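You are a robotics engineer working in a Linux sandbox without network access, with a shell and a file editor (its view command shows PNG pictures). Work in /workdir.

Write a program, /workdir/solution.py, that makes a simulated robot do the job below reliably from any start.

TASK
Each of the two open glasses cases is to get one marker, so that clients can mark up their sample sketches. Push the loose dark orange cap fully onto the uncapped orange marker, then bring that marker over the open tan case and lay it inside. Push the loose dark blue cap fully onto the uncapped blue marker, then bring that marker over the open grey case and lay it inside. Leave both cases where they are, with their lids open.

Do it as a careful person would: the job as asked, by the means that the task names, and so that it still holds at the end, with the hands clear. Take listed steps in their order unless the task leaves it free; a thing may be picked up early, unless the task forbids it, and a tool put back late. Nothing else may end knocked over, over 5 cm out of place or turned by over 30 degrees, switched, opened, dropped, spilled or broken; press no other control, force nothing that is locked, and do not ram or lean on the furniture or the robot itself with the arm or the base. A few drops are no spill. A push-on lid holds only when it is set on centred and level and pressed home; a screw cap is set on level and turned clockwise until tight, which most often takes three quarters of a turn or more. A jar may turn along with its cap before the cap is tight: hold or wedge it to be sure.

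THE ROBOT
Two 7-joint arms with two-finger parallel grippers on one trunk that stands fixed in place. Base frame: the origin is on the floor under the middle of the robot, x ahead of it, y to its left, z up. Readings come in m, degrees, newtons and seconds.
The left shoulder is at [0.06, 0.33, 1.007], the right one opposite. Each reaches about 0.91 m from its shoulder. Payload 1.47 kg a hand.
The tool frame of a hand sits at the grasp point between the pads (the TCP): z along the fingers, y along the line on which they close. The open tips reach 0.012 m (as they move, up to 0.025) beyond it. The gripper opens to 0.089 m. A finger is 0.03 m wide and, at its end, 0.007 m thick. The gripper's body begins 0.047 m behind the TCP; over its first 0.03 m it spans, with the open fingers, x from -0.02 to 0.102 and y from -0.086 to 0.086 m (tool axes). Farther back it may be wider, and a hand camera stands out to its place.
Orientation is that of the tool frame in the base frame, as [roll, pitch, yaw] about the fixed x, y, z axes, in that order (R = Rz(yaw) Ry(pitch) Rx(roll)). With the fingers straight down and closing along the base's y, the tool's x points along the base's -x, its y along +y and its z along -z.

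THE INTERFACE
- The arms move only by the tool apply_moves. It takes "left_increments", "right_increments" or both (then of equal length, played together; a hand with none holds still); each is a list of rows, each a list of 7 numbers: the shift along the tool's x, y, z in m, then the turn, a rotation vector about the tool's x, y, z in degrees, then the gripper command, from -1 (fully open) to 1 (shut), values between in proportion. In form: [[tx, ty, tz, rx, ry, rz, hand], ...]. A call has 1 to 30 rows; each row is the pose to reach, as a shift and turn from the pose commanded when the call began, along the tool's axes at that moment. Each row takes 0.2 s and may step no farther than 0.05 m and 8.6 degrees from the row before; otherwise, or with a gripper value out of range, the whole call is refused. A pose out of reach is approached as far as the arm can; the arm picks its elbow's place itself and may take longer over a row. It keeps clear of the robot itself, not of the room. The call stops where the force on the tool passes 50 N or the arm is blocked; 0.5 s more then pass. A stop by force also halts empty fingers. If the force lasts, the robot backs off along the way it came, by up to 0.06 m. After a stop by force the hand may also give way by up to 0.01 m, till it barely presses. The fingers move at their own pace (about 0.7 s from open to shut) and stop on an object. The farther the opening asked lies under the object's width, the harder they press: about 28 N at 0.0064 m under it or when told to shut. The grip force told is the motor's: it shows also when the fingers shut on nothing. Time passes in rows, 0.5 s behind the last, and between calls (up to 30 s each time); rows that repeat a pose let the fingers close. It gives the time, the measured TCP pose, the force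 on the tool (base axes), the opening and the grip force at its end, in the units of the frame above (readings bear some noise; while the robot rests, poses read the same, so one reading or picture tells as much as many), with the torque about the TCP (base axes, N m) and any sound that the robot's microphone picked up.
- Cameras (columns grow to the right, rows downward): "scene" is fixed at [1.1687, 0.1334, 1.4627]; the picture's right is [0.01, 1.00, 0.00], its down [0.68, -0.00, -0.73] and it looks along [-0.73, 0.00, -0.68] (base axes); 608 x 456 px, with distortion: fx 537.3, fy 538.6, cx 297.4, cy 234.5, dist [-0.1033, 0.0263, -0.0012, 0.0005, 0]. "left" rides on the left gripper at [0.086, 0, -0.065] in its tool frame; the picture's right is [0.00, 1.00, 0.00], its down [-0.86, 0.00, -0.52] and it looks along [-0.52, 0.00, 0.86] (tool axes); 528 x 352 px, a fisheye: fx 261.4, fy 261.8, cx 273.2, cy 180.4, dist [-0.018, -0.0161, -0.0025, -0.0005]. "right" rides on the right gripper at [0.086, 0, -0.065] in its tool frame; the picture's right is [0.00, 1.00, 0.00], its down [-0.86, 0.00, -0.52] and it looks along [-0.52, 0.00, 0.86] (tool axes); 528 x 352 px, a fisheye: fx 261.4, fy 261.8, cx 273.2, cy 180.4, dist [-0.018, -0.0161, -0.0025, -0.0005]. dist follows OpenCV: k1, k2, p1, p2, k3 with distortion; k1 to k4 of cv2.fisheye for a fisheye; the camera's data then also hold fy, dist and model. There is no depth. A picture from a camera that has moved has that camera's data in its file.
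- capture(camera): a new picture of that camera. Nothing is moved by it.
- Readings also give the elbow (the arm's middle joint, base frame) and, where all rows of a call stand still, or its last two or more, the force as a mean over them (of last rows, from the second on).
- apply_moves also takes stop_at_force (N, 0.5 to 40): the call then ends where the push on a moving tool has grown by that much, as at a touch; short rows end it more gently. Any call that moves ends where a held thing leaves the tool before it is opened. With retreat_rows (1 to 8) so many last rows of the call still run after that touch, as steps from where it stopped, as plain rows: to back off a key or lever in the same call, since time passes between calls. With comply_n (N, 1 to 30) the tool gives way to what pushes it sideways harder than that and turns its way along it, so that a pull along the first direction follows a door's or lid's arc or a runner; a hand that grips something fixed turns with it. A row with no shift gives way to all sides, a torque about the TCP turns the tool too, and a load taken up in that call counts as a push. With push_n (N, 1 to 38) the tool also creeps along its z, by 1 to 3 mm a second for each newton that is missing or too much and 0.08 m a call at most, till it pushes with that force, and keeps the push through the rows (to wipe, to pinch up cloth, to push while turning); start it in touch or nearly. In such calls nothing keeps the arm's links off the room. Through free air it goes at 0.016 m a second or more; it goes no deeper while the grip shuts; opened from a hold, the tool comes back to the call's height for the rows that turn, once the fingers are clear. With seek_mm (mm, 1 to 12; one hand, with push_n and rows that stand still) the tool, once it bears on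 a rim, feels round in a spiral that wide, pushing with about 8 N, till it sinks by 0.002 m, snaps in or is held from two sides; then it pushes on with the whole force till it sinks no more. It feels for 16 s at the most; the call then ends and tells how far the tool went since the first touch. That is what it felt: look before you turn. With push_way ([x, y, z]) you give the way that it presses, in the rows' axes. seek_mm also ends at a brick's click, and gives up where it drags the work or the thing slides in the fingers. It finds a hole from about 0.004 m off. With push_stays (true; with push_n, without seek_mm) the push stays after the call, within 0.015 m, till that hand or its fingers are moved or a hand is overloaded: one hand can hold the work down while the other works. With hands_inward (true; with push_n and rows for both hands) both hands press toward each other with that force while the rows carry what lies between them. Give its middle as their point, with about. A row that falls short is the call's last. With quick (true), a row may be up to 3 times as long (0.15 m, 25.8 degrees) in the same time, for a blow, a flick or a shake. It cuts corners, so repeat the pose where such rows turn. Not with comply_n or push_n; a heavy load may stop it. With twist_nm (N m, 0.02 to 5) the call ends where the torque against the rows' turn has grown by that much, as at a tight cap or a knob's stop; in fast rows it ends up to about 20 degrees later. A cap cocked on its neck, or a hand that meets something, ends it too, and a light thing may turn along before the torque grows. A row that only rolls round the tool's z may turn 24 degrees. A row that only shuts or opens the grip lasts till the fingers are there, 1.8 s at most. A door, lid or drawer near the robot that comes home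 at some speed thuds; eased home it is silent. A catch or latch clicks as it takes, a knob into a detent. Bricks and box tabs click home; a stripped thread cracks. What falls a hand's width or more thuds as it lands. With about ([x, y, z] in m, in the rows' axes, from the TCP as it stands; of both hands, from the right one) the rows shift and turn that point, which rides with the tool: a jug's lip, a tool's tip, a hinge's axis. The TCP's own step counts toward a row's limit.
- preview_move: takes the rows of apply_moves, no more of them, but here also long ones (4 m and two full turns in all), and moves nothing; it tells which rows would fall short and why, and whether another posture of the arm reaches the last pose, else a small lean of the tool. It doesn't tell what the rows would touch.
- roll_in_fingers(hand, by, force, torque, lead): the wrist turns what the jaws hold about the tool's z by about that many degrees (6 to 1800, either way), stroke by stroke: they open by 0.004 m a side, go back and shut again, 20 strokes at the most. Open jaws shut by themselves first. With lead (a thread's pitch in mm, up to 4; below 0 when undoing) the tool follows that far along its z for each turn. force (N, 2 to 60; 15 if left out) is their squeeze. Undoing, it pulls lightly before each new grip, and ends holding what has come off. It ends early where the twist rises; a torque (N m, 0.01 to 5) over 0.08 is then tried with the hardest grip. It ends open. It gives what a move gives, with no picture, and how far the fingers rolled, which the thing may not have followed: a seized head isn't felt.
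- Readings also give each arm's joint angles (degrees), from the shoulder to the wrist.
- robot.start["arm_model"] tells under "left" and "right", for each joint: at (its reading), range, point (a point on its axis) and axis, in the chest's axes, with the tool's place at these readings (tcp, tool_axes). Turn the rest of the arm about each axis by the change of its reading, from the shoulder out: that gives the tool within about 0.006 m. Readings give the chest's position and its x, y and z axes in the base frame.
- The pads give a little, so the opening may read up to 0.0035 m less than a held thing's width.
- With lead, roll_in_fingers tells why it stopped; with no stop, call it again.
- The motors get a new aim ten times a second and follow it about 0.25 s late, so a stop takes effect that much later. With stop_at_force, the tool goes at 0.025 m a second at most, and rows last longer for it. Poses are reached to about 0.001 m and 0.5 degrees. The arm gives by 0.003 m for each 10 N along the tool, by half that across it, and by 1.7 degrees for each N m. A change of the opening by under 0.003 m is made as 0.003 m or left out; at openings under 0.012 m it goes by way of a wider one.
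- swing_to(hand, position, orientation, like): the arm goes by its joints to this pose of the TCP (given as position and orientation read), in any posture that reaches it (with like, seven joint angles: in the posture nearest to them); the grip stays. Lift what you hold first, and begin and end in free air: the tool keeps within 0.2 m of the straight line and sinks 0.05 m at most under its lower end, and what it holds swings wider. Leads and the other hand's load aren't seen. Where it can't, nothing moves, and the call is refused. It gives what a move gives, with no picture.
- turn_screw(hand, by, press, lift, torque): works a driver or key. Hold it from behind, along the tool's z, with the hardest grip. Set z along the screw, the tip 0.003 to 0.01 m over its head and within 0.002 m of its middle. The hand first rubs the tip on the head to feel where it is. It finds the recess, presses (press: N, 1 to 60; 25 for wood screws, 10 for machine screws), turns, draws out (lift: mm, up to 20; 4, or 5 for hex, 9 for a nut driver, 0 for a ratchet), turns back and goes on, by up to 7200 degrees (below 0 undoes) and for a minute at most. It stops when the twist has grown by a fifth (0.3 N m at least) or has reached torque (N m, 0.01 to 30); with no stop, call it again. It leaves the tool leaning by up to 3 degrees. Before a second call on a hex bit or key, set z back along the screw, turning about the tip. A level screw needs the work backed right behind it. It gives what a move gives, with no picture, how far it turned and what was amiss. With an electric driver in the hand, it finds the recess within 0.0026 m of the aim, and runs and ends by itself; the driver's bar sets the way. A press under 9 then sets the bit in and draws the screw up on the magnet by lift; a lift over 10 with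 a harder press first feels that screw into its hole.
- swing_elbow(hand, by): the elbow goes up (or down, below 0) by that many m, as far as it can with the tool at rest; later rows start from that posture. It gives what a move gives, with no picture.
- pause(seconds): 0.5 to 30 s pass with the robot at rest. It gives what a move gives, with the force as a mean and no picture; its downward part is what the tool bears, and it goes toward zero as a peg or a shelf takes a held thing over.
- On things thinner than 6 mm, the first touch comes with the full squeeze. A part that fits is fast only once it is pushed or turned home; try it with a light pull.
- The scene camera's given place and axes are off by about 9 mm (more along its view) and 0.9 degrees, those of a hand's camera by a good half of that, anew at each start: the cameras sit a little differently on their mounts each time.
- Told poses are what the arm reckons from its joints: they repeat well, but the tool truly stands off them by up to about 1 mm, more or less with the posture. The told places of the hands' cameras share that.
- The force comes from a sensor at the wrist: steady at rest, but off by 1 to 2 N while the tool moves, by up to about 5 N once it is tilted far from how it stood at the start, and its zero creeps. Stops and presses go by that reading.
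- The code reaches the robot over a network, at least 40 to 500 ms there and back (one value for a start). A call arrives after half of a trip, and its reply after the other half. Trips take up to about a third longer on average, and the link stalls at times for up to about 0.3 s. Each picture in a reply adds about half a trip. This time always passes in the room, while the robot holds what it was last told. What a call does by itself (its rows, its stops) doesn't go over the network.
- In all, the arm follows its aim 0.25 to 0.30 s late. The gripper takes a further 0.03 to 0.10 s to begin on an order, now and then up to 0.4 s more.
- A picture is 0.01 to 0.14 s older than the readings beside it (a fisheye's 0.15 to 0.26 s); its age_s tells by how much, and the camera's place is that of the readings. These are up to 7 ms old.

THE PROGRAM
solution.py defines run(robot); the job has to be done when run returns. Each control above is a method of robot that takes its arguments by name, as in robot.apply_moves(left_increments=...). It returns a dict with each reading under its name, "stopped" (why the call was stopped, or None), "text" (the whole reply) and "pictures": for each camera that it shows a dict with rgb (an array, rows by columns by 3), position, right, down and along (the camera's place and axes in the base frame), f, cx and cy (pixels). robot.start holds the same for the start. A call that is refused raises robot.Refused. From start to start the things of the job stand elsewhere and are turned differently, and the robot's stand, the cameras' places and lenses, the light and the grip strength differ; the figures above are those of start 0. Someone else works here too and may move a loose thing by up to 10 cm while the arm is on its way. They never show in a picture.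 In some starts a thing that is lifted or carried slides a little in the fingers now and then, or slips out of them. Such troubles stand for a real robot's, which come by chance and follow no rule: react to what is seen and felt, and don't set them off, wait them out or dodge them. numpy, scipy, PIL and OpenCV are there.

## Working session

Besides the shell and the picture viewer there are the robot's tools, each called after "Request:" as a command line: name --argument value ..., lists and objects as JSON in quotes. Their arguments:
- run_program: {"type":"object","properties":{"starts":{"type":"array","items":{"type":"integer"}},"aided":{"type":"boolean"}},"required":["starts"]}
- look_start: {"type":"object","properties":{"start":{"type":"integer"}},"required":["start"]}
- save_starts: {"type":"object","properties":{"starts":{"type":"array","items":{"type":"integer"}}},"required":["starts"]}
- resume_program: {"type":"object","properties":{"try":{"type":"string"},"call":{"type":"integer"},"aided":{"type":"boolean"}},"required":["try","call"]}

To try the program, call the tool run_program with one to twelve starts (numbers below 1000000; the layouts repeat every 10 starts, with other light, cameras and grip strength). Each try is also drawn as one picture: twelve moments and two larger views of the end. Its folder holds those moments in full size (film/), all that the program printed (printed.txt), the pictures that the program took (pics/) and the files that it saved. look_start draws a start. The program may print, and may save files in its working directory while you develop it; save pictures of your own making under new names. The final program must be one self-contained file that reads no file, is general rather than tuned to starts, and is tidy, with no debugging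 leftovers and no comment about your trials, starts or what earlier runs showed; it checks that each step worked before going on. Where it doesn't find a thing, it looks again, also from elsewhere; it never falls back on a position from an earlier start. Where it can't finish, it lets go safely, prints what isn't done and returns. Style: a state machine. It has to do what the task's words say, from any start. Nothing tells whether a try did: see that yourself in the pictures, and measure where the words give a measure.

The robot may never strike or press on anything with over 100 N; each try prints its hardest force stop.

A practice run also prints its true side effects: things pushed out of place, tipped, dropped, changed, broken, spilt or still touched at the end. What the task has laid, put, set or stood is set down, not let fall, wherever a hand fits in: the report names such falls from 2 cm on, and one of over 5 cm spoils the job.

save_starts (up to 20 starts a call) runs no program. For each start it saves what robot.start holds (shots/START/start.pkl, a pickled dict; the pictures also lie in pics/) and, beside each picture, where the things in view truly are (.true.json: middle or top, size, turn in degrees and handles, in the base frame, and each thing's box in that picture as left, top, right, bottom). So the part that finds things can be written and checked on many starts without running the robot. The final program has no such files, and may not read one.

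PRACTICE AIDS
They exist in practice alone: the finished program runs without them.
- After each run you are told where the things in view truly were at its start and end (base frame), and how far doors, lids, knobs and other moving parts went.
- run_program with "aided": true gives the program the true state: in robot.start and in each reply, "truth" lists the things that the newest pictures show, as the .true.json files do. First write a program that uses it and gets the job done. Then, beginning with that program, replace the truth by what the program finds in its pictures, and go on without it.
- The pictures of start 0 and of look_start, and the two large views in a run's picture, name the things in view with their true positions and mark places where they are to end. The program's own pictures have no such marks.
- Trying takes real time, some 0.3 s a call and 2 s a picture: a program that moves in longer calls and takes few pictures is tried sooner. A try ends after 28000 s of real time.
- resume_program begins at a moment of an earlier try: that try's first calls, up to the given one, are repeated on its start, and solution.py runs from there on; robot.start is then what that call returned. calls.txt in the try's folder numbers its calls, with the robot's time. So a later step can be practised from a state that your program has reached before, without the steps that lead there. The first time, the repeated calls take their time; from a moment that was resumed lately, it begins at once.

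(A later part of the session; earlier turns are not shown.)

```bash
cd /workdir && cat src/30_arms.py src/40_view.py src/60_plan.py
```

```text
# ---------------------------------------------------------------- arms

class Arms:
    """The robot's controls in terms of absolute tool poses."""

    def __init__(self, robot):
        self.robot = robot
        self.reading = robot.start
        self.opening = {hand: robot.start[hand + "_width"] for hand in HANDS}
        self.shoulder, self.roll_sign = {}, {}
        chest = np.array(robot.start["chest position"])
        for hand in HANDS:
            model = robot.start["arm_model"][hand]
            self.shoulder[hand] = chest + model["point"][1]
            self.roll_sign[hand] = -np.sign(np.dot(model["axis"][6], model["tool_axes"][2]))

    def tool(self, hand):
        axes = Rotation.from_euler("xyz", self.reading[hand + "_orientation"], degrees=True)
        return pose(self.reading[hand + "_position"], axes.as_matrix())

    def width(self, hand):
        return self.reading[hand + "_width"]

    def force(self, hand):
        return np.array(self.reading[hand + "_wrist_force"])

    def stretch(self, hand, tool):
        """Distance from the shoulder to the wrist with the tool at this pose."""
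        way = self.shoulder[hand] - (tool[:3, 3] - WRIST_BACK * tool[:3, 2])
        along = way @ tool[:3, 2]
        return np.hypot(np.linalg.norm(way - along * tool[:3, 2]) - WRIST_ASIDE, along)

    def wrist_roll(self, hand, tool):
        """About how far the last joint is from the middle of its range."""
        lean, yaw = lean_and_yaw(tool[:3, :3])
        outward = tool[:3, 3] - WRIST_BACK * tool[:3, 2] - self.shoulder[hand]
        return wrap(yaw - bearing(turn(-lean) @ outward))

    def line(self, hand, start, end, step=0.03, roll_now=None):
        """Poses from start to end, eased, yawing the way that the last joint allows."""
        lean0, yaw0 = lean_and_yaw(start[:3, :3])
        lean1, yaw1 = lean_and_yaw(end[:3, :3])
        roll0 = self.wrist_roll(hand, start)
        if roll_now is not None:
            roll0 = roll_now + wrap(roll0 - roll_now)
        spin = wrap(yaw1 - yaw0)
        if abs(spin) > 20:
            spin += 360 * round((self.wrist_roll(hand, end) - roll0 - spin) / 360)
        shift = end[:3, 3] - start[:3, 3]
        degrees = abs(spin) + np.linalg.norm(lean1 - lean0)
        count = int(max(np.linalg.norm(shift) / step, degrees / 6.2)) + 1
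        poses = []
        for k in range(1, count + 1):
            t = k / count - 0.3 * np.sin(2 * np.pi * k / count) / (2 * np.pi)
            axes = turn(lean0 + t * (lean1 - lean0)) @ hand_axes(yaw0 + t * spin)
            poses.append(pose(start[:3, 3] + t * shift, axes))
        return poses

    def path(self, hand, targets, step=0.03):
        """Poses from where the hand is through the targets."""
        here, poses = self.tool(hand), []
        roll_now = self.roll_sign[hand] * self.reading[hand + "_joint angles"][6]
        for target in targets:
            poses += self.line(hand, here, target, step, roll_now)
            here, roll_now = target, None
        return poses

    def rows(self, hand, poses):
        base = inverse(self.tool(hand))
        grip = float(np.clip(1 - 2 * self.opening[hand] / FULL_OPENING, -1, 1))
        steps = [base @ p for p in poses]
        return [[*map(float, s[:3, 3]), *map(float, turn_vector(s[:3, :3])), grip] for s in steps]

    def play(self, paths, rest=2, **options):
        """Run the hands along their poses; False if a call was stopped."""
        count = max(len(p) for p in paths.values()) + rest
        paths = {hand: p + p[-1:] * (count - len(p)) for hand, p in paths.items()}
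        size = int(np.ceil(count / np.ceil(count / 21)))
        for first in range(0, count, size):
            rows = {hand + "_increments": self.rows(hand, p[first:first + size])
                    for hand, p in paths.items()}
            self.reading = self.robot.apply_moves(**rows, **options)
            if self.reading["stopped"]:
                return False
        return True

    def move(self, hand, *targets, step=0.03, **options):
        return self.play({hand: self.path(hand, targets, step)}, **options)

    def nudge(self, hand, shift, step=0.005, **options):
        return self.move(hand, shifted(self.tool(hand), shift), step=step, **options)

    def trim(self, hand, target):
        """Take out what is left of the error at a pose just reached."""
        for _ in range(2):
            error = inverse(target) @ self.tool(hand)
            if np.linalg.norm(error[:3, 3]) < 0.0005 and np.linalg.norm(turn_vector(error[:3, :3])) < 0.35:
                break
            self.move(hand, target, step=0.005)

    def set_opening(self, hand, opening):
        self.opening[hand] = opening
        self.play({hand: [self.tool(hand)]}, rest=3)

    def rest(self, seconds=0.5):
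        self.reading = self.robot.pause(seconds=seconds)

    def can_reach(self, hand, poses):
        """Ask the robot whether the hand can follow these poses from where it is."""
        stride = int(np.ceil(len(poses) / 30))
        rows = self.rows(hand, poses[::-stride][::-1])
        try:
            reply = self.robot.preview_move(**{hand + "_increments": rows})
        except self.robot.Refused:
            return False
        return "would fall short" not in reply["text"]

    def picture(self, camera):
        return self.robot.capture(camera=camera)["pictures"][camera]


# ---------------------------------------------------------------- pictures

class View:
    """A hand camera's picture, with the camera's pose and the hands that block it."""

    def __init__(self, picture, hand, blockers):
        self.hand, self.blockers, self.rgb = hand, blockers, picture["rgb"]
        self.focal = np.array([picture["f"], picture["fy"]])
        self.centre = np.array([picture["cx"], picture["cy"]])
        self.bend = np.asarray(picture["dist"], float)
        left, _, right = np.linalg.svd(np.array([picture[k] for k in ("right", "down", "along")]).T)
        self.told = pose(picture["position"], left @ right)
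        self.frame = self.told

    @property
    def eye(self):
        return self.frame[:3, 3]

    def correct(self, mount):
        self.frame = self.told @ pose(mount[:3], Rotation.from_rotvec(mount[3:6]).as_matrix())
        return self

    def project(self, points):
        local = (points - self.eye) @ self.frame[:3, :3]
        off = np.hypot(local[..., 0], local[..., 1]) + 1e-12
        angle = np.minimum(np.arctan2(off, local[..., 2]), 1.3)
        bent = angle * np.polyval([*self.bend[3::-1], 1.0], angle * angle)
        return self.centre + self.focal * local[..., :2] * (bent / off)[..., None]

    def inside(self, pixels, border=2):
        size = np.array(self.rgb.shape[1::-1])
        lit = np.linalg.norm((pixels - self.centre) / self.focal, axis=-1) < 0.98
        return lit & ((pixels >= border) & (pixels < size - 1 - border)).all(-1)

    def shows(self, points, boxes=(), margin=0.001):
        seen = self.inside(self.project(points))
        for box in (*self.blockers, *boxes):
            seen &= ~box.hides(self.eye, points, margin)
        return seen

    def sample(self, image, pixels):
        pixels = np.asarray(pixels, np.float32)
        return cv2.remap(image, pixels[..., 0], pixels[..., 1], cv2.INTER_LINEAR,
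                         borderMode=cv2.BORDER_REPLICATE)


# ---------------------------------------------------------------- planning

class World:
    """What is believed to be where. Held parts are given in their hand's tool frame."""

    def __init__(self):
        self.table = None
        self.centre = None
        self.cases = {}
        self.loose = {}
        self.held = {hand: None for hand in HANDS}

    @staticmethod
    def key(part):
        return part.colour, "cap" if part.kind == "cap" else "marker"

    def holder(self, key):
        return next((hand for hand, part in self.held.items() if part and self.key(part) == key), None)

    def part(self, key):
        hand = self.holder(key)
        return self.held[hand] if hand else self.loose.get(key)

    def floor(self, point):
        return self.table + CASE_FLOOR * any(case.covers(point) for case in self.cases.values())


@dataclass
class Grasp:
    opening: float
    hover: np.ndarray
    pose: np.ndarray
    lift: list


@dataclass
class Laying:
    hover: np.ndarray
    steps: list
    leave: np.ndarray


class Planner:
    """Chooses poses and routes that are within reach and clear of everything known."""

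    def __init__(self, arms, world):
        self.arms, self.world = arms, world

    def obstacles(self, hand=None, skip=None):
        boxes = [box for case in self.world.cases.values() for box in case.boxes()]
        boxes += [box for key, part in self.world.loose.items() if key != skip for box in part.boxes()]
        if hand:
            boxes += self.occupied(OTHER[hand], self.arms.tool(OTHER[hand]))
        return boxes

    def occupied(self, hand, tool):
        load = self.world.held[hand]
        boxes = hand_boxes(self.arms.width(hand)) + (load.boxes() if load else [])
        return [box.moved(tool) for box in boxes]

    def body(self, opening, load=None):
        points = hand_points(2 * round(opening * 500))
        return np.vstack([points, load.points()]) if load else points

    def room(self, points, poses, boxes, table=True):
        """Least clearance of the tool-fixed points along the poses."""
        least = np.inf
        for tool in poses:
            placed = apply(tool, points)
            least = min(least, clearance(placed, boxes))
            if table:
                least = min(least, placed[:, 2].min() - self.world.table)
            if least < 0:
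                break
        return least

    def effort(self, hand, tool):
        """A cost that grows toward the limits of the arm; infinite beyond them."""
        stretch, roll = self.arms.stretch(hand, tool), abs(self.arms.wrist_roll(hand, tool))
        if not 0.24 < stretch < MAX_STRETCH or roll > MAX_WRIST_ROLL:
            return np.inf
        return max(stretch - 0.60, 0) / 0.02 + max(0.33 - stretch, 0) / 0.05 + max(roll - 105, 0) / 30

    def route(self, hand, target):
        """The lowest clear way to the target, or None."""
        here, boxes = self.arms.tool(hand), self.obstacles(hand)
        points = self.body(self.arms.width(hand), self.world.held[hand])
        wanted = max(min(0.02, 0.8 * self.room(points, [here, target], boxes)), 0.0)
        ways = [[target]]
        for height in self.world.table + np.arange(0.07, 0.32, 0.025):
            if height > min(here[2, 3], target[2, 3]):
                up, over = (shifted(p, UP * max(height - p[2, 3], 0)) for p in (here, target))
                ways.append([up, over, target])
        refusals = 0
        for way in ways:
            if self.room(points, self.arms.path(hand, way, step=0.012), boxes) >= wanted:
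                if self.arms.can_reach(hand, self.arms.path(hand, way)):
                    return way
                refusals += 1
                if refusals == 3:
                    break
        return None

    def grips(self, hand, part):
        """Ways to pinch the part, as (cost, opening, tool pose)."""
        openings = ((0.038, 0.0), (0.028, 0.7), (0.022, 2.5))
        if part.upright:
            ahead = bearing(part.middle - self.arms.shoulder[hand])
            for aside, pitch, (opening, cost) in itertools.product(
                    range(-120, 121, 30), (0, 10, 20, 30, 40), openings):
                axes = hand_axes(ahead + aside, pitch)
                bare = 0.012 + FINGER_HALF * np.sin(np.radians(pitch))
                tips = part.at(bare if part.axis[2] > 0 else CAP_LENGTH - bare)
                yield (cost + abs(aside) / 90 + pitch / 20, opening,
                       pose(tips - axes[:, 2] * fingertip(2 * RADIUS), axes))
            return
        best, stations, front = {"cap": (0.027, (0.027,), -1),
                                 "marker": (0.07, np.arange(0.02, 0.081, 0.01), 1),
                                 "capped": (0.07, np.arange(0.02, 0.131, 0.01), 1)}[part.kind]
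        floor = self.world.floor(part.middle)
        for station, side, pitch, roll, (opening, cost) in itertools.product(
                stations, (1, -1), (0, 7, -7, 14, -14, 21, -21, 30, -30), (0, 6, -6, 12, -12), openings):
            axes = hand_axes(bearing(side * part.axis), pitch, roll)
            lowest = (FINGER_HALF * abs(axes[2, 0]) + (opening / 2 + FINGER_THICK) * abs(axes[2, 1]))
            point = part.at(station)
            overlap = min((point[2] - floor - 0.0012 - lowest) / -axes[2, 2], 0.008)
            if overlap + FINGER_HALF * abs(axes[2, 0]) > 0.0025 and overlap > -0.002:
                cost += abs(station - best) / 0.02 + 2.0 * (side != front) + abs(pitch) / 10 + abs(roll) / 4
                yield cost, opening, pose(point - axes[:, 2] * (fingertip(2 * RADIUS) - overlap), axes)

    def grasps(self, hand, part):
        """Clear grasps of a loose part, the best first."""
        boxes = self.obstacles(skip=World.key(part))
        options = [(cost + self.effort(hand, tool), opening, tool) for cost, opening, tool in self.grips(hand, part)]
        options = sorted((o for o in options if o[0] < np.inf), key=lambda o: o[0])
        for wanted, dearest in ((0.009, 4.5), (0.005, 9.0), (0.0015, np.inf)):
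            for cost, opening, tool in options:
                if cost > dearest:
                    break
                points = self.body(opening)
                if self.room(points, [tool], boxes, table=False) < wanted:
                    continue
                if apply(tool, points[points[:, 2] < -0.04])[:, 2].min() < self.world.table + 0.008:
                    continue
                hover = self.way_out(hand, tool, points, boxes, wanted, (0.0,))
                loaded = self.body(2 * RADIUS, part.moved(inverse(tool)))
                lift = hover and self.way_out(hand, tool, loaded, boxes, wanted, (0.0, 0.015, -0.015))
                if lift:
                    yield Grasp(opening, hover[-1], tool, lift)

    def way_out(self, hand, tool, points, boxes, wanted, sidesteps):
        """A short clear way up from a pose at the table."""
        wanted = min(wanted, self.room(points, [tool], boxes, table=False) - 0.0005)
        back = -tool[:3, 2] * 0.045
        for sidestep, rise, slant in itertools.product(sidesteps, (back, UP * 0.045), (0.0, 0.015, -0.015)):
            first = shifted(tool, tool[:3, 1] * sidestep + UP * 0.008 * bool(sidestep))
            last = shifted(first, rise + tool[:3, 1] * slant)
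            if slant and not sidestep and len(sidesteps) == 1:
                continue
            poses = self.arms.line(hand, tool, first, 0.008) + self.arms.line(hand, first, last, 0.008)
            if self.effort(hand, last) < np.inf and self.room(points, poses, boxes, table=False) >= wanted:
                return [first, last]
        return None

    def holding(self, hand, frame, spin):
        """The tool pose that puts the held part at this frame, spun about its axis."""
        load = self.world.held[hand]
        grip = pose(load.frame[:3, 3], axes_from(load.axis, np.cross([0, 1, 0], load.axis)))
        return frame @ pose([0, 0, 0], turn([0, 0, spin])) @ inverse(grip)

    def meetings(self, marker_hand):
        """Pairs of tool poses, the marker's and the cap's, with the nib at the cap's mouth."""
        cap_hand, boxes = OTHER[marker_hand], self.obstacles()
        spot = np.array([min(self.world.centre[0], 0.58), self.world.centre[1], self.world.table + 0.14])

        def stances(hand, frame):
            found = []
            for spin in range(0, 360, 15):
                tool = self.holding(hand, frame, spin)
                lean = angle_between(tool[:3, 2], -UP)
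                if lean < 66:
                    away = tool[:3, 2] @ unit((spot - self.arms.shoulder[hand]) * [1, 1, 0])
                    cost = (lean / 50) ** 4 + 6 * max(away - 0.4, 0) + 4 * max(OUTWARD[hand] * tool[1, 2] + 0.5, 0)
                    found.append((cost + self.effort(hand, tool), tool))
            return [f for f in found if f[0] < np.inf]

        pairs = []
        for azimuth, rise in itertools.product(range(0, 360, 30), (-15, 0, 15, 30, 40, 50, 60)):
            axis = heading(azimuth) * np.cos(np.radians(rise)) + UP * np.sin(np.radians(rise))
            axes = axes_from(axis, UP)
            for (a, marker), (b, cap) in itertools.product(
                    stances(marker_hand, pose(spot - axis * MARKER_LENGTH, axes)), stances(cap_hand, pose(spot, axes))):
                pairs.append((a + b + 2 * abs(marker[:3, 1] @ cap[:3, 1]), axis, marker, cap))
        bare = self.body(2 * RADIUS)
        loaded = {hand: self.body(2 * RADIUS, self.world.held[hand]) for hand in HANDS}
        shifts = [np.array([x, y, z]) for z in (-0.02, 0.0, 0.025, 0.05, 0.08)
                  for x, y in ((0, 0), (0, 0.04), (0, -0.04), (-0.04, 0), (0.04, 0))]
        for _, axis, marker, cap in sorted(pairs, key=lambda p: p[0])[:150]:
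            stroke = [shifted(cap, axis * d) for d in (-0.036, -0.015, 0.01, 0.04)]
            if self.room(bare, stroke, [box.moved(marker) for box in hand_boxes(2 * RADIUS)], table=False) < 0.008:
                continue
            for shift in shifts:
                tools = {marker_hand: [shifted(marker, shift)], cap_hand: [shifted(p, shift) for p in stroke]}
                if all(self.effort(hand, tools[hand][-1]) < np.inf
                       and self.room(loaded[hand], tools[hand], boxes) > 0.02 for hand in HANDS):
                    yield shifted(marker, shift), shifted(cap, shift), axis
                    break

    def layings(self, hand, case, start=None):
        """Ways to tilt the held marker into the case: one end down to its wall, then level."""
        load, options = self.world.held[hand], []
        for way, aside, spin in itertools.product((1, -1), (0.008, 0.013, 0.003, 0.017), range(0, 360, 5)):
            axis = case.frame[:3, 0] * way
            middle = apply(case.frame, np.array([0, -aside, CASE_FLOOR + RADIUS]))
            tool = self.holding(hand, pose(middle - axis * load.length / 2, axes_from(axis, UP)), spin)
            lean = np.degrees(np.arcsin(tool[:3, 2] @ case.frame[:3, 1]))
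            if tool[2, 2] < -0.7 and -3 < lean < 17:
                cost = abs(aside - 0.008) / 0.008 + abs(lean - 5) / 6 + self.effort(hand, tool)
                if start is not None:
                    cost += np.linalg.norm(turn_vector(start[:3, :3].T @ tool[:3, :3])) / 60
                options.append((cost, axis, middle, tool))
        boxes, fingers = self.obstacles(), self.body(RELEASE_OPENING)
        gripping, marker = self.body(2 * RADIUS), load.points()
        for wanted in (0.006, 0.002):
            for cost, axis, middle, tool in sorted(options, key=lambda o: o[0]):
                if cost == np.inf:
                    break
                lift = UP * max(self.world.table + CASE_FLOOR + 0.001 - apply(tool, fingers)[:, 2].min(), 0.0005)
                middle, tool = middle + lift, shifted(tool, lift)
                for end in (-1, 1):
                    low = middle + end * axis * load.length / 2
                    tilt = pose(low, turn(np.cross(UP, axis) * end * 9)) @ pose(-low)
                    wall = end * axis * (CASE_INNER[0] - load.length / 2)
                    hover = shifted(tool, UP * 0.055 - case.frame[:3, 1] * 0.004)
                    steps = [shifted(tilt @ tool, -end * axis * 0.005 + UP * 0.03),
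                             shifted(tilt @ tool, -end * axis * 0.005 + UP * 0.005),
                             shifted(tilt @ tool, wall + UP * 0.005),
                             shifted(tool, wall * 0.8 + UP * 0.003), shifted(tool, wall * 0.5)]
                    leave = shifted(steps[-1], UP * 0.06 - case.frame[:3, 1] * 0.004)
                    if (all(self.effort(hand, p) < np.inf for p in (hover, *steps))
                            and self.room(gripping, [hover, *steps], boxes, table=False) > wanted
                            and self.room(marker, [hover, *steps], [case.lid_box()], table=False) > wanted
                            and self.room(fingers, self.arms.line(hand, steps[-1], leave, 0.015), boxes, False) > wanted):
                        yield Laying(hover, steps, leave)
                        break

    def resting_places(self, hand):
        """Tool poses that set the held part down on free table which both hands reach."""
        load, boxes, options = self.world.held[hand], self.obstacles(), []
        standing = load.kind == "cap" and abs(load.axis[2]) > 0.7
        for x, y in itertools.product(np.arange(-0.06, 0.061, 0.02), np.arange(-0.12, 0.121, 0.02)):
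            middle = np.array([min(self.world.centre[0], 0.62) + x, y, self.world.table])
            if standing:
                frames = [pose(middle, np.eye(3)) if load.axis[2] < 0
                          else pose(middle + UP * CAP_LENGTH, turn([180, 0, 0]))]
            else:
                frames = [pose(middle + UP * RADIUS - heading(a) * load.length / 2, axes_from(heading(a), UP))
                          for a in range(0, 360, 45)]
            for frame in frames:
                free = clearance(replace(load, frame=frame).points(), boxes)
                if free > 0.018 and not any(case.covers(middle) for case in self.world.cases.values()):
                    tools = [self.holding(hand, frame, spin) for spin in range(0, 360, 45)]
                    for tool in tools if standing else [min(tools, key=lambda t: t[2, 2])]:
                        cost = np.hypot(x, y) / 0.08 - free / 0.02 + self.effort(hand, tool)
                        options.append((cost + abs(self.arms.wrist_roll(OTHER[hand], tool)) / 90, tool))
        points = self.body(RELEASE_OPENING)
        for cost, tool in sorted(options, key=lambda o: o[0]):
            if cost < np.inf and self.room(points, [tool, shifted(tool, UP * 0.04)], boxes, table=False) > 0.01:
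                yield tool
```

```bash
cd /workdir && cat src/65_joint.py src/70_machine.py
```

```text
class Joint:
    """Moves the held cap along the held marker and feels the force between them."""

    def __init__(self, arms, world, marker_hand):
        self.arms, self.world = arms, world
        self.marker_hand, self.cap_hand = marker_hand, OTHER[marker_hand]
        self.bias = np.zeros(3)

    def parts(self):
        return [self.world.held[hand].moved(self.arms.tool(hand)) for hand in (self.marker_hand, self.cap_hand)]

    @property
    def whole(self):
        return all(self.world.held.values())

    def force(self):
        """The force on the cap: the mean of what the two wrists feel."""
        self.arms.rest()
        return (self.arms.force(self.cap_hand) - self.arms.force(self.marker_hand)) / 2 - self.bias

    def zero(self):
        self.bias = self.bias + self.force()

    def push(self):
        return self.force() @ self.parts()[0].axis

    def depth(self):
        marker, cap = self.parts()
        return (marker.at(MARKER_LENGTH) - cap.at(0.0)) @ marker.axis

    def aim(self, depth, offset=(0.0, 0.0)):
        """The cap hand's pose for the nib to be this deep in the cap."""
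        marker, cap = self.parts()
        across = axes_from(marker.axis, self.arms.tool(self.marker_hand)[:3, 1])[:, :2]
        swing = turn(unit(np.cross(cap.axis, marker.axis)) * angle_between(cap.axis, marker.axis))
        mouth = marker.at(MARKER_LENGTH - depth) + across @ offset
        return pose(mouth, swing) @ pose(-cap.at(0.0)) @ self.arms.tool(self.cap_hand)

    def misfit(self, depth):
        marker, cap = self.parts()
        return np.linalg.norm(cap.at(0.0) - marker.at(MARKER_LENGTH - depth))

    def go(self, depth, offset=(0.0, 0.0), trim=True):
        if self.whole:
            self.arms.move(self.cap_hand, self.aim(depth, offset), step=0.004)
        if self.whole and trim:
            marker, cap = self.parts()
            target = self.aim(depth, offset)
            error = apply(target, self.world.held[self.cap_hand].at(0.0)) - cap.at(0.0)
            error -= marker.axis * (error @ marker.axis)
            if np.linalg.norm(error) > 0.0004:
                self.arms.nudge(self.cap_hand, error)

    def back_off(self):
        if self.whole:
            self.relax()
            self.arms.nudge(self.cap_hand, self.parts()[0].axis * (self.depth() + 0.004))

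    def relax(self):
        for _ in range(5):
            force = self.force()
            if np.linalg.norm(force) < 0.8:
                break
            self.arms.nudge(self.cap_hand, force / STIFFNESS)

    def press(self):
        """Press harder step by step; True once the cap snaps or has borne the most force."""
        axis = self.parts()[0].axis
        for _ in range(24):
            self.arms.nudge(self.cap_hand, -axis * 0.004, step=0.002)
            if min(self.arms.width(hand) for hand in HANDS) < LEAST_GRIP:
                return False
            snapped = "snap" in self.arms.reading.get("heard", "")
            if self.push() > MOST_PUSH or snapped:
                return True
        return True

    def resists_pull(self):
        axis = self.parts()[0].axis
        self.relax()
        start = self.depth()
        for _ in range(4):
            self.arms.nudge(self.cap_hand, axis * 0.002)
            if self.push() < -2.0:
                self.relax()
                return True
            if start - self.depth() > 0.003:
                break
        return False


# ---------------------------------------------------------------- the job

class Machine:
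    """Each state is a method that does one step, checks it and returns the next state."""

    def __init__(self, robot):
        self.arms, self.world = Arms(robot), World()
        self.eyes = Eyes(self.arms, self.world)
        self.planner = Planner(self.arms, self.world)
        self.done, self.skipped, self.laid = [], [], set()
        self.visits = Counter()
        self.task = None

    def run(self):
        state = self.survey
        while state:
            self.visits[self.job, state.__name__] += 1
            if self.visits[self.job, state.__name__] > VISITS.get(state.__name__, np.inf):
                state = self.give_up
            state = self.step(state)

    def step(self, state):
        try:
            return state()
        except self.arms.robot.Refused as refusal:
            print("A call was refused:", refusal)
            self.arms.rest()
            return None if state == self.finish else self.decide

    # ---- the job in hand

    @property
    def job(self):
        return next((job for job in JOBS if job not in self.done + self.skipped), None)

    @property
    def case(self):
        return self.world.cases.get(self.job[1])

    @property
    def marker_hand(self):
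        return min(HANDS, key=lambda hand: np.linalg.norm(self.case.middle - self.arms.shoulder[hand]))

    def missing(self):
        """Names of the things that the job needs and whose place isn't known."""
        colour, case = self.job
        marker = self.world.part((colour, "marker"))
        names = [] if marker else [colour + " marker"]
        if not (marker and marker.kind == "capped") and not self.world.part((colour, "cap")):
            names.append(colour + " cap")
        return names + ([] if self.case else [case + " case"])

    # ---- moves that several states use

    def travel(self, hand, target):
        for _ in range(2):
            way = self.planner.route(hand, target)
            if way is None:
                return False
            if not self.arms.move(hand, *way) and not self.grips_hold():
                return False
            if np.linalg.norm(self.arms.tool(hand)[:3, 3] - target[:3, 3]) < 0.004:
                return self.grips_hold()
        return False

    def grips_hold(self):
        """False, with the belief put right, if a held thing has left the fingers."""
        lost = [hand for hand in HANDS if self.world.held[hand] and self.arms.width(hand) < LEAST_GRIP]
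        for hand in lost:
            print(f"The {self.world.held[hand].colour} {self.world.held[hand].kind} slipped out of the {hand} hand.")
            self.world.held[hand] = None
            self.arms.rest(2.0)
        return not lost

    def park(self, hand):
        """Get the hand out of the other's way, over bare table if it holds something."""
        here, load = self.arms.tool(hand), self.world.held[hand]
        if OUTWARD[hand] * here[1, 3] > 0.28 and here[2, 3] > self.world.table + 0.12:
            return True
        spots = [np.array([x, OUTWARD[hand] * y, self.world.table + 0.16])
                 for y in (0.32, 0.40, 0.48) for x in self.world.centre[0] + np.array([-0.03, 0.05, -0.1, 0.12])]
        spots.sort(key=lambda spot: bool(load) and any(c.covers(spot, 0.05) for c in self.world.cases.values()))
        for spot in spots:
            target = pose(spot, hand_axes(0))
            if self.planner.effort(hand, target) < 1 and self.travel(hand, target):
                return True
            if load and not self.world.held[hand]:
                break
        return False

    def let_go(self, hand, opening):
        part = self.world.held[hand].moved(self.arms.tool(hand))
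        self.arms.set_opening(hand, opening)
        self.world.held[hand], self.world.loose[World.key(part)] = None, part

    def lookouts(self, around=None):
        """Hands and poses from which to look over the table, first around a given point."""
        spots = [] if around is None else [(around[0], around[1], 0.17), (around[0], around[1], 0.27)]
        x = self.world.centre[0]
        spots += [(x + dx, y, 0.25) for dx in (-0.03, 0.12) for y in (0.0, 0.18, -0.18, 0.40, -0.40)]
        for x, y, height in spots:
            spot = np.array([x, y, self.world.table + height])
            for hand in sorted(HANDS, key=lambda h: (bool(self.world.held[h]), -OUTWARD[h] * y)):
                ahead = bearing(spot - self.arms.shoulder[hand])
                targets = [pose(spot - heading(ahead) * back, hand_axes(ahead, pitch))
                           for back, pitch in ((0.04, 20), (0.08, 30), (0.14, 35))]
                target = next((t for t in targets if self.planner.effort(hand, t) < 1.5), None)
                if target is not None:
                    yield hand, target
                    break

    def look_from(self, hand, target):
        if self.park(OTHER[hand]) and self.travel(hand, target):
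            if not self.world.held[hand] and self.arms.width(hand) < 0.06:
                self.arms.set_opening(hand, FULL_OPENING)
            self.eyes.update([self.eyes.look(hand)])
            return True
        return False

    # ---- states

    def survey(self):
        """Look over the table with both hands; calibrate the cameras and find the things."""
        views = [self.eyes.view(hand, self.arms.robot.start["pictures"][hand]) for hand in HANDS]
        level = min(self.arms.tool(hand)[2, 3] for hand in HANDS)
        for x, y, z, yaw, pitch in SURVEY_POSES:
            paths = {hand: self.arms.path(hand, [pose([x, y * OUTWARD[hand], z], hand_axes(yaw * OUTWARD[hand], pitch))])
                     for hand in HANDS}
            self.arms.play(paths, rest=3)
            views += [self.eyes.look(hand) for hand in HANDS]
        self.eyes.calibrate(views)
        self.eyes.update(views)
        middles = [part.middle for part in self.world.loose.values()]
        self.world.centre = np.mean(middles or [self.arms.tool(hand)[:3, 3] for hand in HANDS], axis=0)
        return self.decide

    def decide(self):
        """Pick the next step from what is held and what lies where."""
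        self.grips_hold()
        if self.job is None:
            return self.finish
        if self.missing():
            return self.search
        colour, marker_hand = self.job[0], self.marker_hand
        roles = {(colour, "marker"): marker_hand}
        if self.world.part((colour, "marker")).kind != "capped":
            roles = {(colour, "cap"): OTHER[marker_hand], **roles}
        for hand, part in self.world.held.items():
            if part and roles.get(World.key(part)) != hand:
                self.task = hand
                return self.set_down
        loose = [(hand, key) for key, hand in roles.items() if not self.world.holder(key)]
        for hand, key in loose:
            if next(self.planner.grasps(hand, self.world.loose[key]), None) is None:
                helper = OTHER[hand]
                self.task = helper if self.world.held[helper] else (helper, key)
                return self.set_down if self.world.held[helper] else self.take
        if loose:
            self.task = loose[0]
            return self.take
        return self.line_up if len(roles) == 2 else self.lay

    def search(self):
        """Look again, from more places, for whatever the job lacks."""
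        for hand, target in self.lookouts(self.eyes.last_seen(self.missing()[0])):
            self.look_from(hand, target)
            if not self.missing():
                break
        return self.decide

    def take(self):
        """Hover over a loose part, look again, pinch it and lift it."""
        hand, key = self.task
        if not self.park(OTHER[hand]):
            return self.decide
        grasp = None
        for _ in range(4):
            believed = self.world.loose[key]
            for grasp in itertools.islice(self.planner.grasps(hand, believed), 0, 40, 4):
                if self.arms.opening[hand] != grasp.opening:
                    self.arms.set_opening(hand, grasp.opening)
                if self.travel(hand, grasp.hover):
                    break
            else:
                return self.decide
            self.eyes.update([self.eyes.look(hand)])
            if key not in self.world.loose:
                return self.decide
            if separation(believed, self.world.loose[key]) < 0.003:
                break
        else:
            return self.decide
        part = self.world.loose[key]
        target = displacement(believed, part) @ grasp.pose
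        self.arms.move(hand, shifted(grasp.hover, target[:3, 3] - grasp.pose[:3, 3]))
        arrived = self.arms.move(hand, target, step=0.005, stop_at_force=7)
        if arrived or np.linalg.norm(self.arms.tool(hand)[:3, 3] - target[:3, 3]) < 0.0025:
            if arrived:
                self.arms.trim(hand, target)
            else:
                self.arms.nudge(hand, UP * 0.0008)
            self.eyes.update([self.eyes.look(hand)])
            if key in self.world.loose and separation(part, self.world.loose[key]) < 0.004:
                self.arms.set_opening(hand, 0.0)
                if LEAST_GRIP < self.arms.width(hand) < 2 * RADIUS + 0.003:
                    self.world.held[hand] = centred(self.world.loose.pop(key).moved(inverse(self.arms.tool(hand))))
                    self.laid.discard(key[0])
                    carry = self.arms.tool(hand) @ inverse(grasp.pose)
                    self.arms.move(hand, *(carry @ p for p in grasp.lift), step=0.012)
                    return self.decide
                print(f"The {hand} hand missed the {key[0]} {key[1]}.")
                self.arms.set_opening(hand, grasp.opening)
        self.arms.move(hand, grasp.hover, step=0.012)
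        self.eyes.update([self.eyes.look(hand)])
        return self.decide

    def set_down(self):
        """Put a held part on free table, where either hand can take it."""
        hand = self.task
        self.park(OTHER[hand])
        if not self.world.held[hand]:
            return self.decide
        self.eyes.check_grips([hand])
        for tool in itertools.islice(self.planner.resting_places(hand), 8):
            if self.travel(hand, shifted(tool, UP * 0.03)):
                self.arms.move(hand, shifted(tool, -UP * 0.001), step=0.004, stop_at_force=5)
                if self.grips_hold():
                    self.let_go(hand, RELEASE_OPENING)
                    self.arms.nudge(hand, UP * 0.06, step=0.012)
                    self.eyes.update([self.eyes.look(hand)])
                break
            if not self.world.held[hand]:
                break
        return self.decide

    def line_up(self):
        """Bring the cap in front of the marker's nib."""
        marker_hand, cap_hand = self.marker_hand, OTHER[self.marker_hand]
        self.eyes.check_grips(HANDS)
        for marker, cap, axis in itertools.islice(self.planner.meetings(marker_hand), 6):
            if self.park(cap_hand) and self.travel(marker_hand, marker) and self.travel(cap_hand, shifted(cap, axis * 0.04)):
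                return self.slip_on
            if not all(self.world.held.values()):
                break
        return self.decide

    def slip_on(self):
        """Centre the cap by eye and slide it over the neck, feeling for its rim."""
        joint = Joint(self.arms, self.world, self.marker_hand)
        self.eyes.check_grips(HANDS)
        joint.go(-0.012)
        for offset in PROBES:
            for _ in range(3):
                if not self.grips_hold():
                    return self.decide
                joint.zero()
                self.eyes.check_grips(HANDS, together=True)
                error = joint.misfit(-0.003)
                joint.go(-0.003)
                if error < 0.0012:
                    break
            joint.go(-0.003, offset)
            for depth in (0.004, 0.014, 0.025):
                joint.go(depth, offset, trim=depth < 0.005)
                if not self.grips_hold() or joint.push() > 1.6:
                    break
            else:
                return self.press_home
            joint.back_off()
        joint.go(-0.04)
        return self.decide

    def press_home(self):
        """Press till the cap snaps on, try it with a light pull, and let go of it."""
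        joint = Joint(self.arms, self.world, self.marker_hand)
        joint.zero()
        seated = joint.press() and self.grips_hold() and joint.resists_pull()
        if not seated:
            joint.back_off()
            joint.go(-0.04)
            return self.decide
        marker_hand, cap_hand = self.marker_hand, OTHER[self.marker_hand]
        self.world.held[marker_hand] = replace(self.world.held[marker_hand], kind="capped")
        self.world.held[cap_hand] = None
        self.arms.set_opening(cap_hand, 0.034)
        self.arms.nudge(cap_hand, -0.06 * self.arms.tool(cap_hand)[:3, 2], step=0.015)
        self.park(cap_hand)
        return self.decide

    def lay(self):
        """Bring the capped marker over its case, look, and lay it inside."""
        hand, colour = self.marker_hand, self.job[0]
        if not self.park(OTHER[hand]) or not self.world.held[hand]:
            return self.decide
        self.eyes.check_grips([hand])
        start = None
        for _ in range(4):
            believed, load = self.case, self.world.held[hand]
            for laying in itertools.islice(self.planner.layings(hand, believed, start), 0, 24, 3):
                if self.travel(hand, laying.hover):
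                    break
                if not self.world.held[hand]:
                    return self.decide
            else:
                self.task = hand
                return self.set_down
            self.eyes.check_grips([hand])
            self.eyes.update([self.eyes.look(hand)])
            if not self.case:
                return self.decide
            start = self.arms.tool(hand)
            if separation(believed, self.case) < 0.004 and separation(load, self.world.held[hand]) < 0.004:
                break
        laying = next(self.planner.layings(hand, self.case, start), None)
        if laying is None or not self.travel(hand, laying.steps[0]):
            return self.decide
        self.arms.move(hand, *laying.steps[1:], step=0.004, stop_at_force=6)
        if not self.grips_hold():
            return self.decide
        if self.arms.tool(hand)[2, 3] > laying.steps[-1][2, 3] + 0.004:
            self.arms.move(hand, laying.hover, step=0.01)
            return self.decide
        self.let_go(hand, RELEASE_OPENING)
        self.laid.add(colour)
        self.arms.move(hand, laying.leave, step=0.012)
        return self.confirm

    def confirm(self):
        """See that the capped marker lies on the floor of its case."""
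        colour = self.job[0]
        self.eyes.update([self.eyes.look(self.marker_hand)])
        if self.missing():
            self.search()
        marker = self.world.loose.get((colour, "marker"))
        if marker and self.case and marker.kind == "capped" and lies_in(marker, self.case):
            self.done.append(self.job)
        return self.decide

    def give_up(self):
        """Leave this job, with nothing in the hands."""
        for hand in HANDS:
            if self.world.held[hand]:
                self.task = hand
                self.set_down()
        if self.job is None:
            return self.finish
        self.skipped.append(self.job)
        return self.decide

    def finish(self):
        for hand in HANDS:
            self.park(hand)
        for colour, case in JOBS:
            if (colour, case) not in self.done:
                print(f"Not done: the {colour} marker does not lie capped in the {case} case.")
        if len(self.done) == len(JOBS):
            print("Both markers are capped and lie in their cases.")
        return None


def run(robot):
    Machine(robot).run()
```

```bash
cd /workdir && cat dev/cal0.py dev/util.py dev/spy.py dev/stub_eyes.py dev/tr.py; ls shots shots/0 runs/008_start2 | head -70; cat shots/0/pics/*scene*.true.json 2>/dev/null | head -c 3000
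```

```text
import sys; sys.path.insert(0,'dev')
from lib0 import *
from scipy.optimize import least_squares
def camT(p): return pose(p['position'],np.array([p['right'],p['down'],p['along']]).T)
def ortho_(R):
    u,s,v=np.linalg.svd(R); return u@v
def project(p,T,X):
    c=(X-T[:3,3])@T[:3,:3]
    r=np.hypot(c[...,0],c[...,1])+1e-12; th=np.arctan2(r,c[...,2]); k=p['dist']; t2=th*th
    d=th*(1+t2*(k[0]+t2*(k[1]+t2*(k[2]+t2*k[3]))))
    return np.stack([p['cx']+p['f']*d*c[...,0]/r,p['cy']+p['fy']*d*c[...,1]/r],-1),th
def rect(p,T,xs,ys,z,img=None):
    X=np.stack([*np.meshgrid(xs,ys,indexing='ij'),np.full((len(xs),len(ys)),z)],-1)
    uv,th=project(p,T,X); uv=uv.astype(np.float32)
    return cv2.remap(p['rgb'] if img is None else img,uv[...,0],uv[...,1],cv2.INTER_CUBIC),uv,th
def delta(d): return pose(d[:3],Rot.from_rotvec(d[3:6]).as_matrix())
def wood_mask(rgb):
    f=cv2.GaussianBlur(rgb.astype(np.float32),(0,0),1.0)+1
    m=(f[...,0]>35)&(f[...,1]/f[...,0]>0.40)&(f[...,1]/f[...,0]<0.8)&(f[...,2]/f[...,0]<0.55)
    return cv2.erode(m.astype(np.uint8),np.ones((7,7)))
def calib(views,z=0.75,d0=None,verbose=True):
    d=np.zeros(7) if d0 is None else d0.copy()
    c=np.mean([v['T'][:3,3] for v in views],0)
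    for res,sig,its in((0.002,2.0,5),(0.002,1.0,4),(0.001,1.0,4)):
        xs=np.arange(c[0]-0.2,c[0]+0.2,res); ys=np.arange(c[1]-0.2,c[1]+0.2,res)
        X=np.stack([*np.meshgrid(xs,ys,indexing='ij'),np.full((len(xs),len(ys)),z)],-1)
        for it in range(its):
            I=[];J=[];M=[]
            for v in views:
                p=v['pic']; T=v['C']@delta(d)
                g,uv,th=rect(p,T,xs,ys,z+d[6],v['g'])
                m=cv2.remap(v['m'],uv[...,0],uv[...,1],cv2.INTER_NEAREST).astype(np.float32)*(th<1.0)
                ray=X-T[:3,3]; m*=(-ray[...,2]/np.linalg.norm(ray,axis=-1)>0.55); m=m.astype(np.float32)
                bl=lambda s: cv2.GaussianBlur(g*m,(0,0),s)/(cv2.GaussianBlur(m,(0,0),s)+1e-6)
                h=bl(sig)-bl(sig*4)
                m=cv2.erode(m,np.ones((int(4*sig)+1,)*2))
                gx,gy=np.gradient(h,res)
                n=np.stack([gx,gy,-(gx*ray[...,0]+gy*ray[...,1])/ray[...,2]],-1)
                nc=n@T[:3,:3]; rc=ray@T[:3,:3]
                J.append(np.concatenate([-nc,-np.cross(rc,nc),n[...,2:]],-1)); I.append(h); M.append(m>0)
            H=np.diag([1/.005**2]*3+[1/.01**2]*3+[1/1e-5**2]); b=-H@d; tot=[]
            for i in range(len(views)):
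                for j in range(i):
                    m=M[i]&M[j]; r=(I[i]-I[j])[m]; A=(J[i]-J[j])[m]
                    if len(r)<100: continue
                    s=1.5*np.median(abs(r)); w=1/(1+(r/(2*s))**2)/s**2/(12*sig*sig)
                    H+=A.T@(A*w[:,None]); b-=A.T@(w*r); tot.append(np.corrcoef(I[i][m],I[j][m])[0,1])
            st=np.linalg.solve(H,b); d+=st
            if verbose: print(res,sig,d[:3]*1000,np.degrees(d[3:6]),d[6]*1000,np.mean(tot))
    if verbose: print('sd',np.sqrt(np.diag(np.linalg.inv(H)))*1000)
    return d
def mk(l):
    p=l['pic']; C=camT(p); C[:3,:3]=ortho_(C[:3,:3])
    return dict(pic=p,C=C,T=l['T'].get(l['cam']),g=np.log(p['rgb'][...,:2].astype(np.float32).sum(-1)+10),m=wood_mask(p['rgb']))
if __name__=='__main__':
    L=pickle.load(open('runs/002_start0/log.pkl','rb'))
    V=[mk(l) for l in L if l['cam']=='left']
    for v in V[:4]: print((np.linalg.inv(v['T'])@v['C'])[:3].ravel())
    t=time.time(); d=calib(V[:6]); print(time.time()-t)
    print(calib([V[0],V[1],V[3]],verbose=False)*1000,calib([V[1],V[2],V[3]],verbose=False)*1000,d*1000)
    np.save('dev/d0.npy',d)
    out=[]
    for k in(3,4,5):
        im,_,_=rect(V[k]['pic'],V[k]['C']@delta(d),np.arange(0.54,0.79,0.00015),np.arange(-0.045,0.035,0.00015),0.7575)
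        im=np.ascontiguousarray(im.transpose(1,0,2)[...,::-1])
        for x in np.arange(0.55,0.79,0.01):
            u=int(round((x-0.54)/0.00015)); cv2.line(im,(u,255),(u,275),(255,255,255),1); cv2.putText(im,'%d'%round(x*1000),(u-14,290),0,0.4,(255,255,255))
        for y in(-0.03,0.02):
            v=int(round((y+0.045)/0.00015)); cv2.line(im,(0,v),(1700,v),(0,255,0),1)
        out.append(im)
    cv2.imwrite('dev/a.png',np.vstack(out[1:]))
import glob,pickle,sys,time,os
exec(''.join(open(f).read() for f in sorted(glob.glob('/workdir/src/*.py'))))
np.set_printoptions(precision=4, suppress=True, linewidth=200)
def mkview(l):
    bl=[b.moved(l['T'][h]) for h in HANDS for b in (finger_boxes(l['w'][h]) if h==l['cam'] else hand_boxes(l['w'][h]))]
    return View(l['pic'],l['cam'],bl)
def canvas(v,k=2): return np.ascontiguousarray(cv2.resize(v.rgb[...,::-1],None,fx=k,fy=k,interpolation=cv2.INTER_CUBIC))
def dots(im,v,P,k=2,col=(0,255,0),px=False):
    for u in (P if px else v.project(P)):
        cv2.circle(im,tuple(int(round(x)) for x in (u+0.5)*k-0.5),0 if k<2 else 1,col,-1)
def wire(im,v,b,k=2,col=(0,255,0)):
    C=np.array(list(itertools.product((-1,1),repeat=3)))
    for i in range(8):
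        for j in range(i):
            if abs(C[i]-C[j]).sum()==2:
                P=apply(b.frame,np.linspace(C[i],C[j],12)*b.half)
                cv2.polylines(im,[((v.project(P)+0.5)*k*16).astype(np.int32)],False,col,1,cv2.LINE_AA,4)
def tcase(truth,col,z=0.75):
    t=[x for x in truth if x['name']==col+' case']
    if not t: return None
    t=t[0]; return Case(col,pose([*t['top'][:2],z],turn([0,0,t['yaw']])))
def grid(ims,n):
    ims=list(ims)
    while len(ims)%n: ims.append(np.zeros_like(ims[0]))
    return np.vstack([np.hstack(ims[i:i+n]) for i in range(0,len(ims),n)])

# ---- development only: record calls, pictures and truth
import pickle, time, traceback
np.set_printoptions(precision=4, suppress=True, linewidth=200)
class Spy:
    def __init__(s,robot):
        s.r=robot; s.start=robot.start; s.Refused=robot.Refused; s.truth=robot.start.get('truth') or []; s.last=robot.start
        s.pics=[]; s.trace=[]; s.state='start'; s.m=None; s.n=0
        for c in ('left','right'): s.keep(c,robot.start['pictures'][c])
    def tools(s): return {h:pose(s.last[h+'_position'],Rotation.from_euler('xyz',s.last[h+'_orientation'],degrees=True).as_matrix()) for h in HANDS}
    def belief(s):
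        if not s.m: return None
        w=s.m.world; f=lambda p: p and (p.kind,p.colour,p.frame.copy())
        return dict(held={h:f(p) for h,p in w.held.items()},loose={k:f(p) for k,p in w.loose.items()},cases={k:c.frame.copy() for k,c in w.cases.items()},table=w.table,mounts=dict(getattr(s.m.eyes,'mounts',{})))
    def keep(s,c,p):
        s.pics.append(dict(cam=c,tag=s.state,pic=p,T=s.tools(),w={h:s.last[h+'_width'] for h in HANDS},truth=s.truth,belief=s.belief(),n=s.n,clock=s.last['clock']))
    def __getattr__(s,name):
        def call(**kw):
            r=getattr(s.r,name)(**kw); s.n+=1
            s.truth=r.get('truth') or []
            if 'left_position' in r:
                s.last=r
                s.trace.append(dict(n=s.n,name=name,state=s.state,clock=r['clock'],T=s.tools(),w={h:r[h+'_width'] for h in HANDS},G={h:r[h+'_gripper_force'] for h in HANDS},F={h:r[h+'_wrist_force'] for h in HANDS},q={h:r[h+'_joint angles'] for h in HANDS},truth=s.truth,stopped=r['stopped'],heard=r.get('heard'),belief=s.belief()))
                if r['stopped'] or r.get('heard') or 'short' in r['text']: print('   #%d'%s.n,(r['stopped'] or '')[:90],r.get('heard') or '',[l[:150] for l in r['text'].split('\n') if 'short' in l])
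            if name=='preview_move' and 'short' in r['text']: print('   #%d preview'%s.n,r['text'][:170])
            if name=='capture': s.keep(kw['camera'],r['pictures'][kw['camera']])
            return r
        return call
def run(robot):
    spy=Spy(robot); m=Machine(spy); spy.m=m; step=m.step
    def traced(state):
        spy.state=state.__name__; t=time.process_time()
        if spy.state!='decide': print('#%d t=%.0f'%(spy.n,spy.last['clock']),spy.state,m.task if spy.state in('take','set_down') else '')
        r=step(state); t=time.process_time()-t
        if t>6: print('   cpu %.1f'%t,spy.state)
        return r
    m.step=traced
    try: m.run()
    except Exception: traceback.print_exc(file=__import__('sys').stdout)
    pickle.dump(dict(pics=spy.pics,trace=spy.trace),open('log.pkl','wb'))

NAMES={'orange':'carrot orange marker','blue':'harbour blue marker'}
class Eyes:
    def __init__(s,arms,world): s.arms,s.world=arms,world; s.seen={}
    def view(s,hand,pic): return None
    def look(s,hand): s.arms.picture(hand); return None
    def calibrate(s,views): s.world.table=0.75
    def last_seen(s,name): return s.seen.get(name)
    def update(s,views):
        tr={t['name']:t for t in s.arms.robot.truth}
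        for c in('tan','grey'):
            if c+' case' in tr: t=tr[c+' case']; s.world.cases[c]=Case(c,pose([*t['top'][:2],0.75],turn([0,0,t['yaw']])))
        for c,n in NAMES.items():
            m,k=tr.get(n),tr.get(n+' cap')
            capped=m and k and np.linalg.norm(np.subtract(m['centre'],k['centre']))<0.066 and abs(m['tilt']-k['tilt'])<3
            for kind,t in(('marker',m),('cap',k)):
                if not t or s.world.holder((c,kind)): continue
                if kind=='cap' and (capped or s.world.part((c,'marker')) and s.world.part((c,'marker')).kind=='capped'): s.world.loose.pop((c,kind),None); continue
                ax=UP if t['tilt']<20 else heading(t['yaw']+90)
                if capped: ax=unit(np.subtract(k['centre'],m['centre']))
                cen=np.array(t['centre']); cen[2]=0.7695 if t['tilt']<20 else s.world.floor(cen)+RADIUS
                s.world.loose[c,kind]=Part('capped' if capped else kind,c,pose(cen-ax*LENGTH[kind]/2,axes_from(ax,[0,1,0])))
    def check_grips(s,hands,together=False):
        for h in hands: s.look(h)
exec(open('dev/util.py').read())
D=pickle.load(open(sys.argv[1]+'/log.pkl','rb')); lo,hi=int(sys.argv[2]),int(sys.argv[3]); hands=sys.argv[4:] or HANDS
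for t in D['trace']:
    if lo<=t['n']<=hi and t['name']!='pause':
        s='%d %s %.0f'%(t['n'],t['state'],t['clock'])
        for h in hands:
            l,y=lean_and_yaw(t['T'][h][:3,:3]); s+=' | %s lean %.0f yaw %.0f w %.1f F %s q %s'%(np.round(t['T'][h][:3,3],3),np.linalg.norm(l),y,t['w'][h]*1000,np.round(t['F'][h]).astype(int),np.round(t['q'][h]).astype(int))
        print(s)
runs/008_start2:
calls.txt
film
film.png
log.pkl
pics
printed.txt
solution.py

shots:
0
1
10
11
12
13
14
15
16
17
18
19
2
3
4
5
6
7
8
9

shots/0:
pics
start.pkl
{"time_s": 0.0, "things": [{"name": "carrot orange marker", "centre": [0.695, 0.02, 0.758], "size": [0.015, 0.015, 0.15], "yaw": -90.0, "tilt": 90, "foot_top_z": [0.75, 0.765], "box": [209, 318, 227, 404]}, {"name": "tan case", "top": [0.58, 0.4, 0.752], "size": [0.16, 0.07], "yaw": -40.0}, {"name": "harbour blue marker", "centre": [0.625, -0.03, 0.758], "size": [0.015, 0.015, 0.15], "yaw": -90.0, "tilt": 90, "foot_top_z": [0.75, 0.765], "box": [183, 286, 201, 364]}, {"name": "grey case", "top": [0.524, -0.138, 0.752], "size": [0.16, 0.07], "yaw": -18.0}, {"name": "grey case lid", "centre": [0.543, -0.08, 0.808], "handles": [[0.541, -0.085, 0.848]], "moves": "turns", "axis": [-0.95, 0.31, 0.0], "pivot": [0.536, -0.101, 0.772], "now": 100.0, "shut_open": [0.0, 100.0], "box": [130, 218, 188, 314]}, {"name": "harbour blue marker cap", "centre": [0.58, 0.11, 0.769], "size": [0.015, 0.015, 0.039], "yaw": -90.0, "tilt": 0, "foot_top_z": [0.75, 0.789], "box": [273, 287, 283, 308]}, {"name": "grey glasses case", "centre": [0.524, -0.138, 0.761], "size": [0.167, 0.077, 0.022], "yaw": -18.0, "tilt": 0, "foot_top_z": [0.75, 0.772], "box": [94, 238, 160, 319]}, {"name": "tan glasses case", "centre": [0.58, 0.4, 0.761], "size": [0.167, 0.077, 0.022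], "yaw": -40.0, "tilt": 0, "foot_top_z": [0.75, 0.772], "box": [406, 259, 490, 343]}, {"name": "tan case lid", "centre": [0.619, 0.447, 0.808], "handles": [[0.616, 0.443, 0.848]], "moves": "turns", "axis": [-0.77, 0.64, 0.0], "pivot": [0.605, 0.43, 0.772], "now": 100.0, "shut_open": [0.0, 100.0], "box": [450, 252, 519, 343]}, {"name": "carrot orange marker cap", "centre": [0.68, 0.1, 0.769], "size": [0.015, 0.015, 0.039], "yaw": -90.0, "tilt": 0, "foot_top_z": [0.75, 0.789], "box": [265, 337, 276, 359]}]}
```

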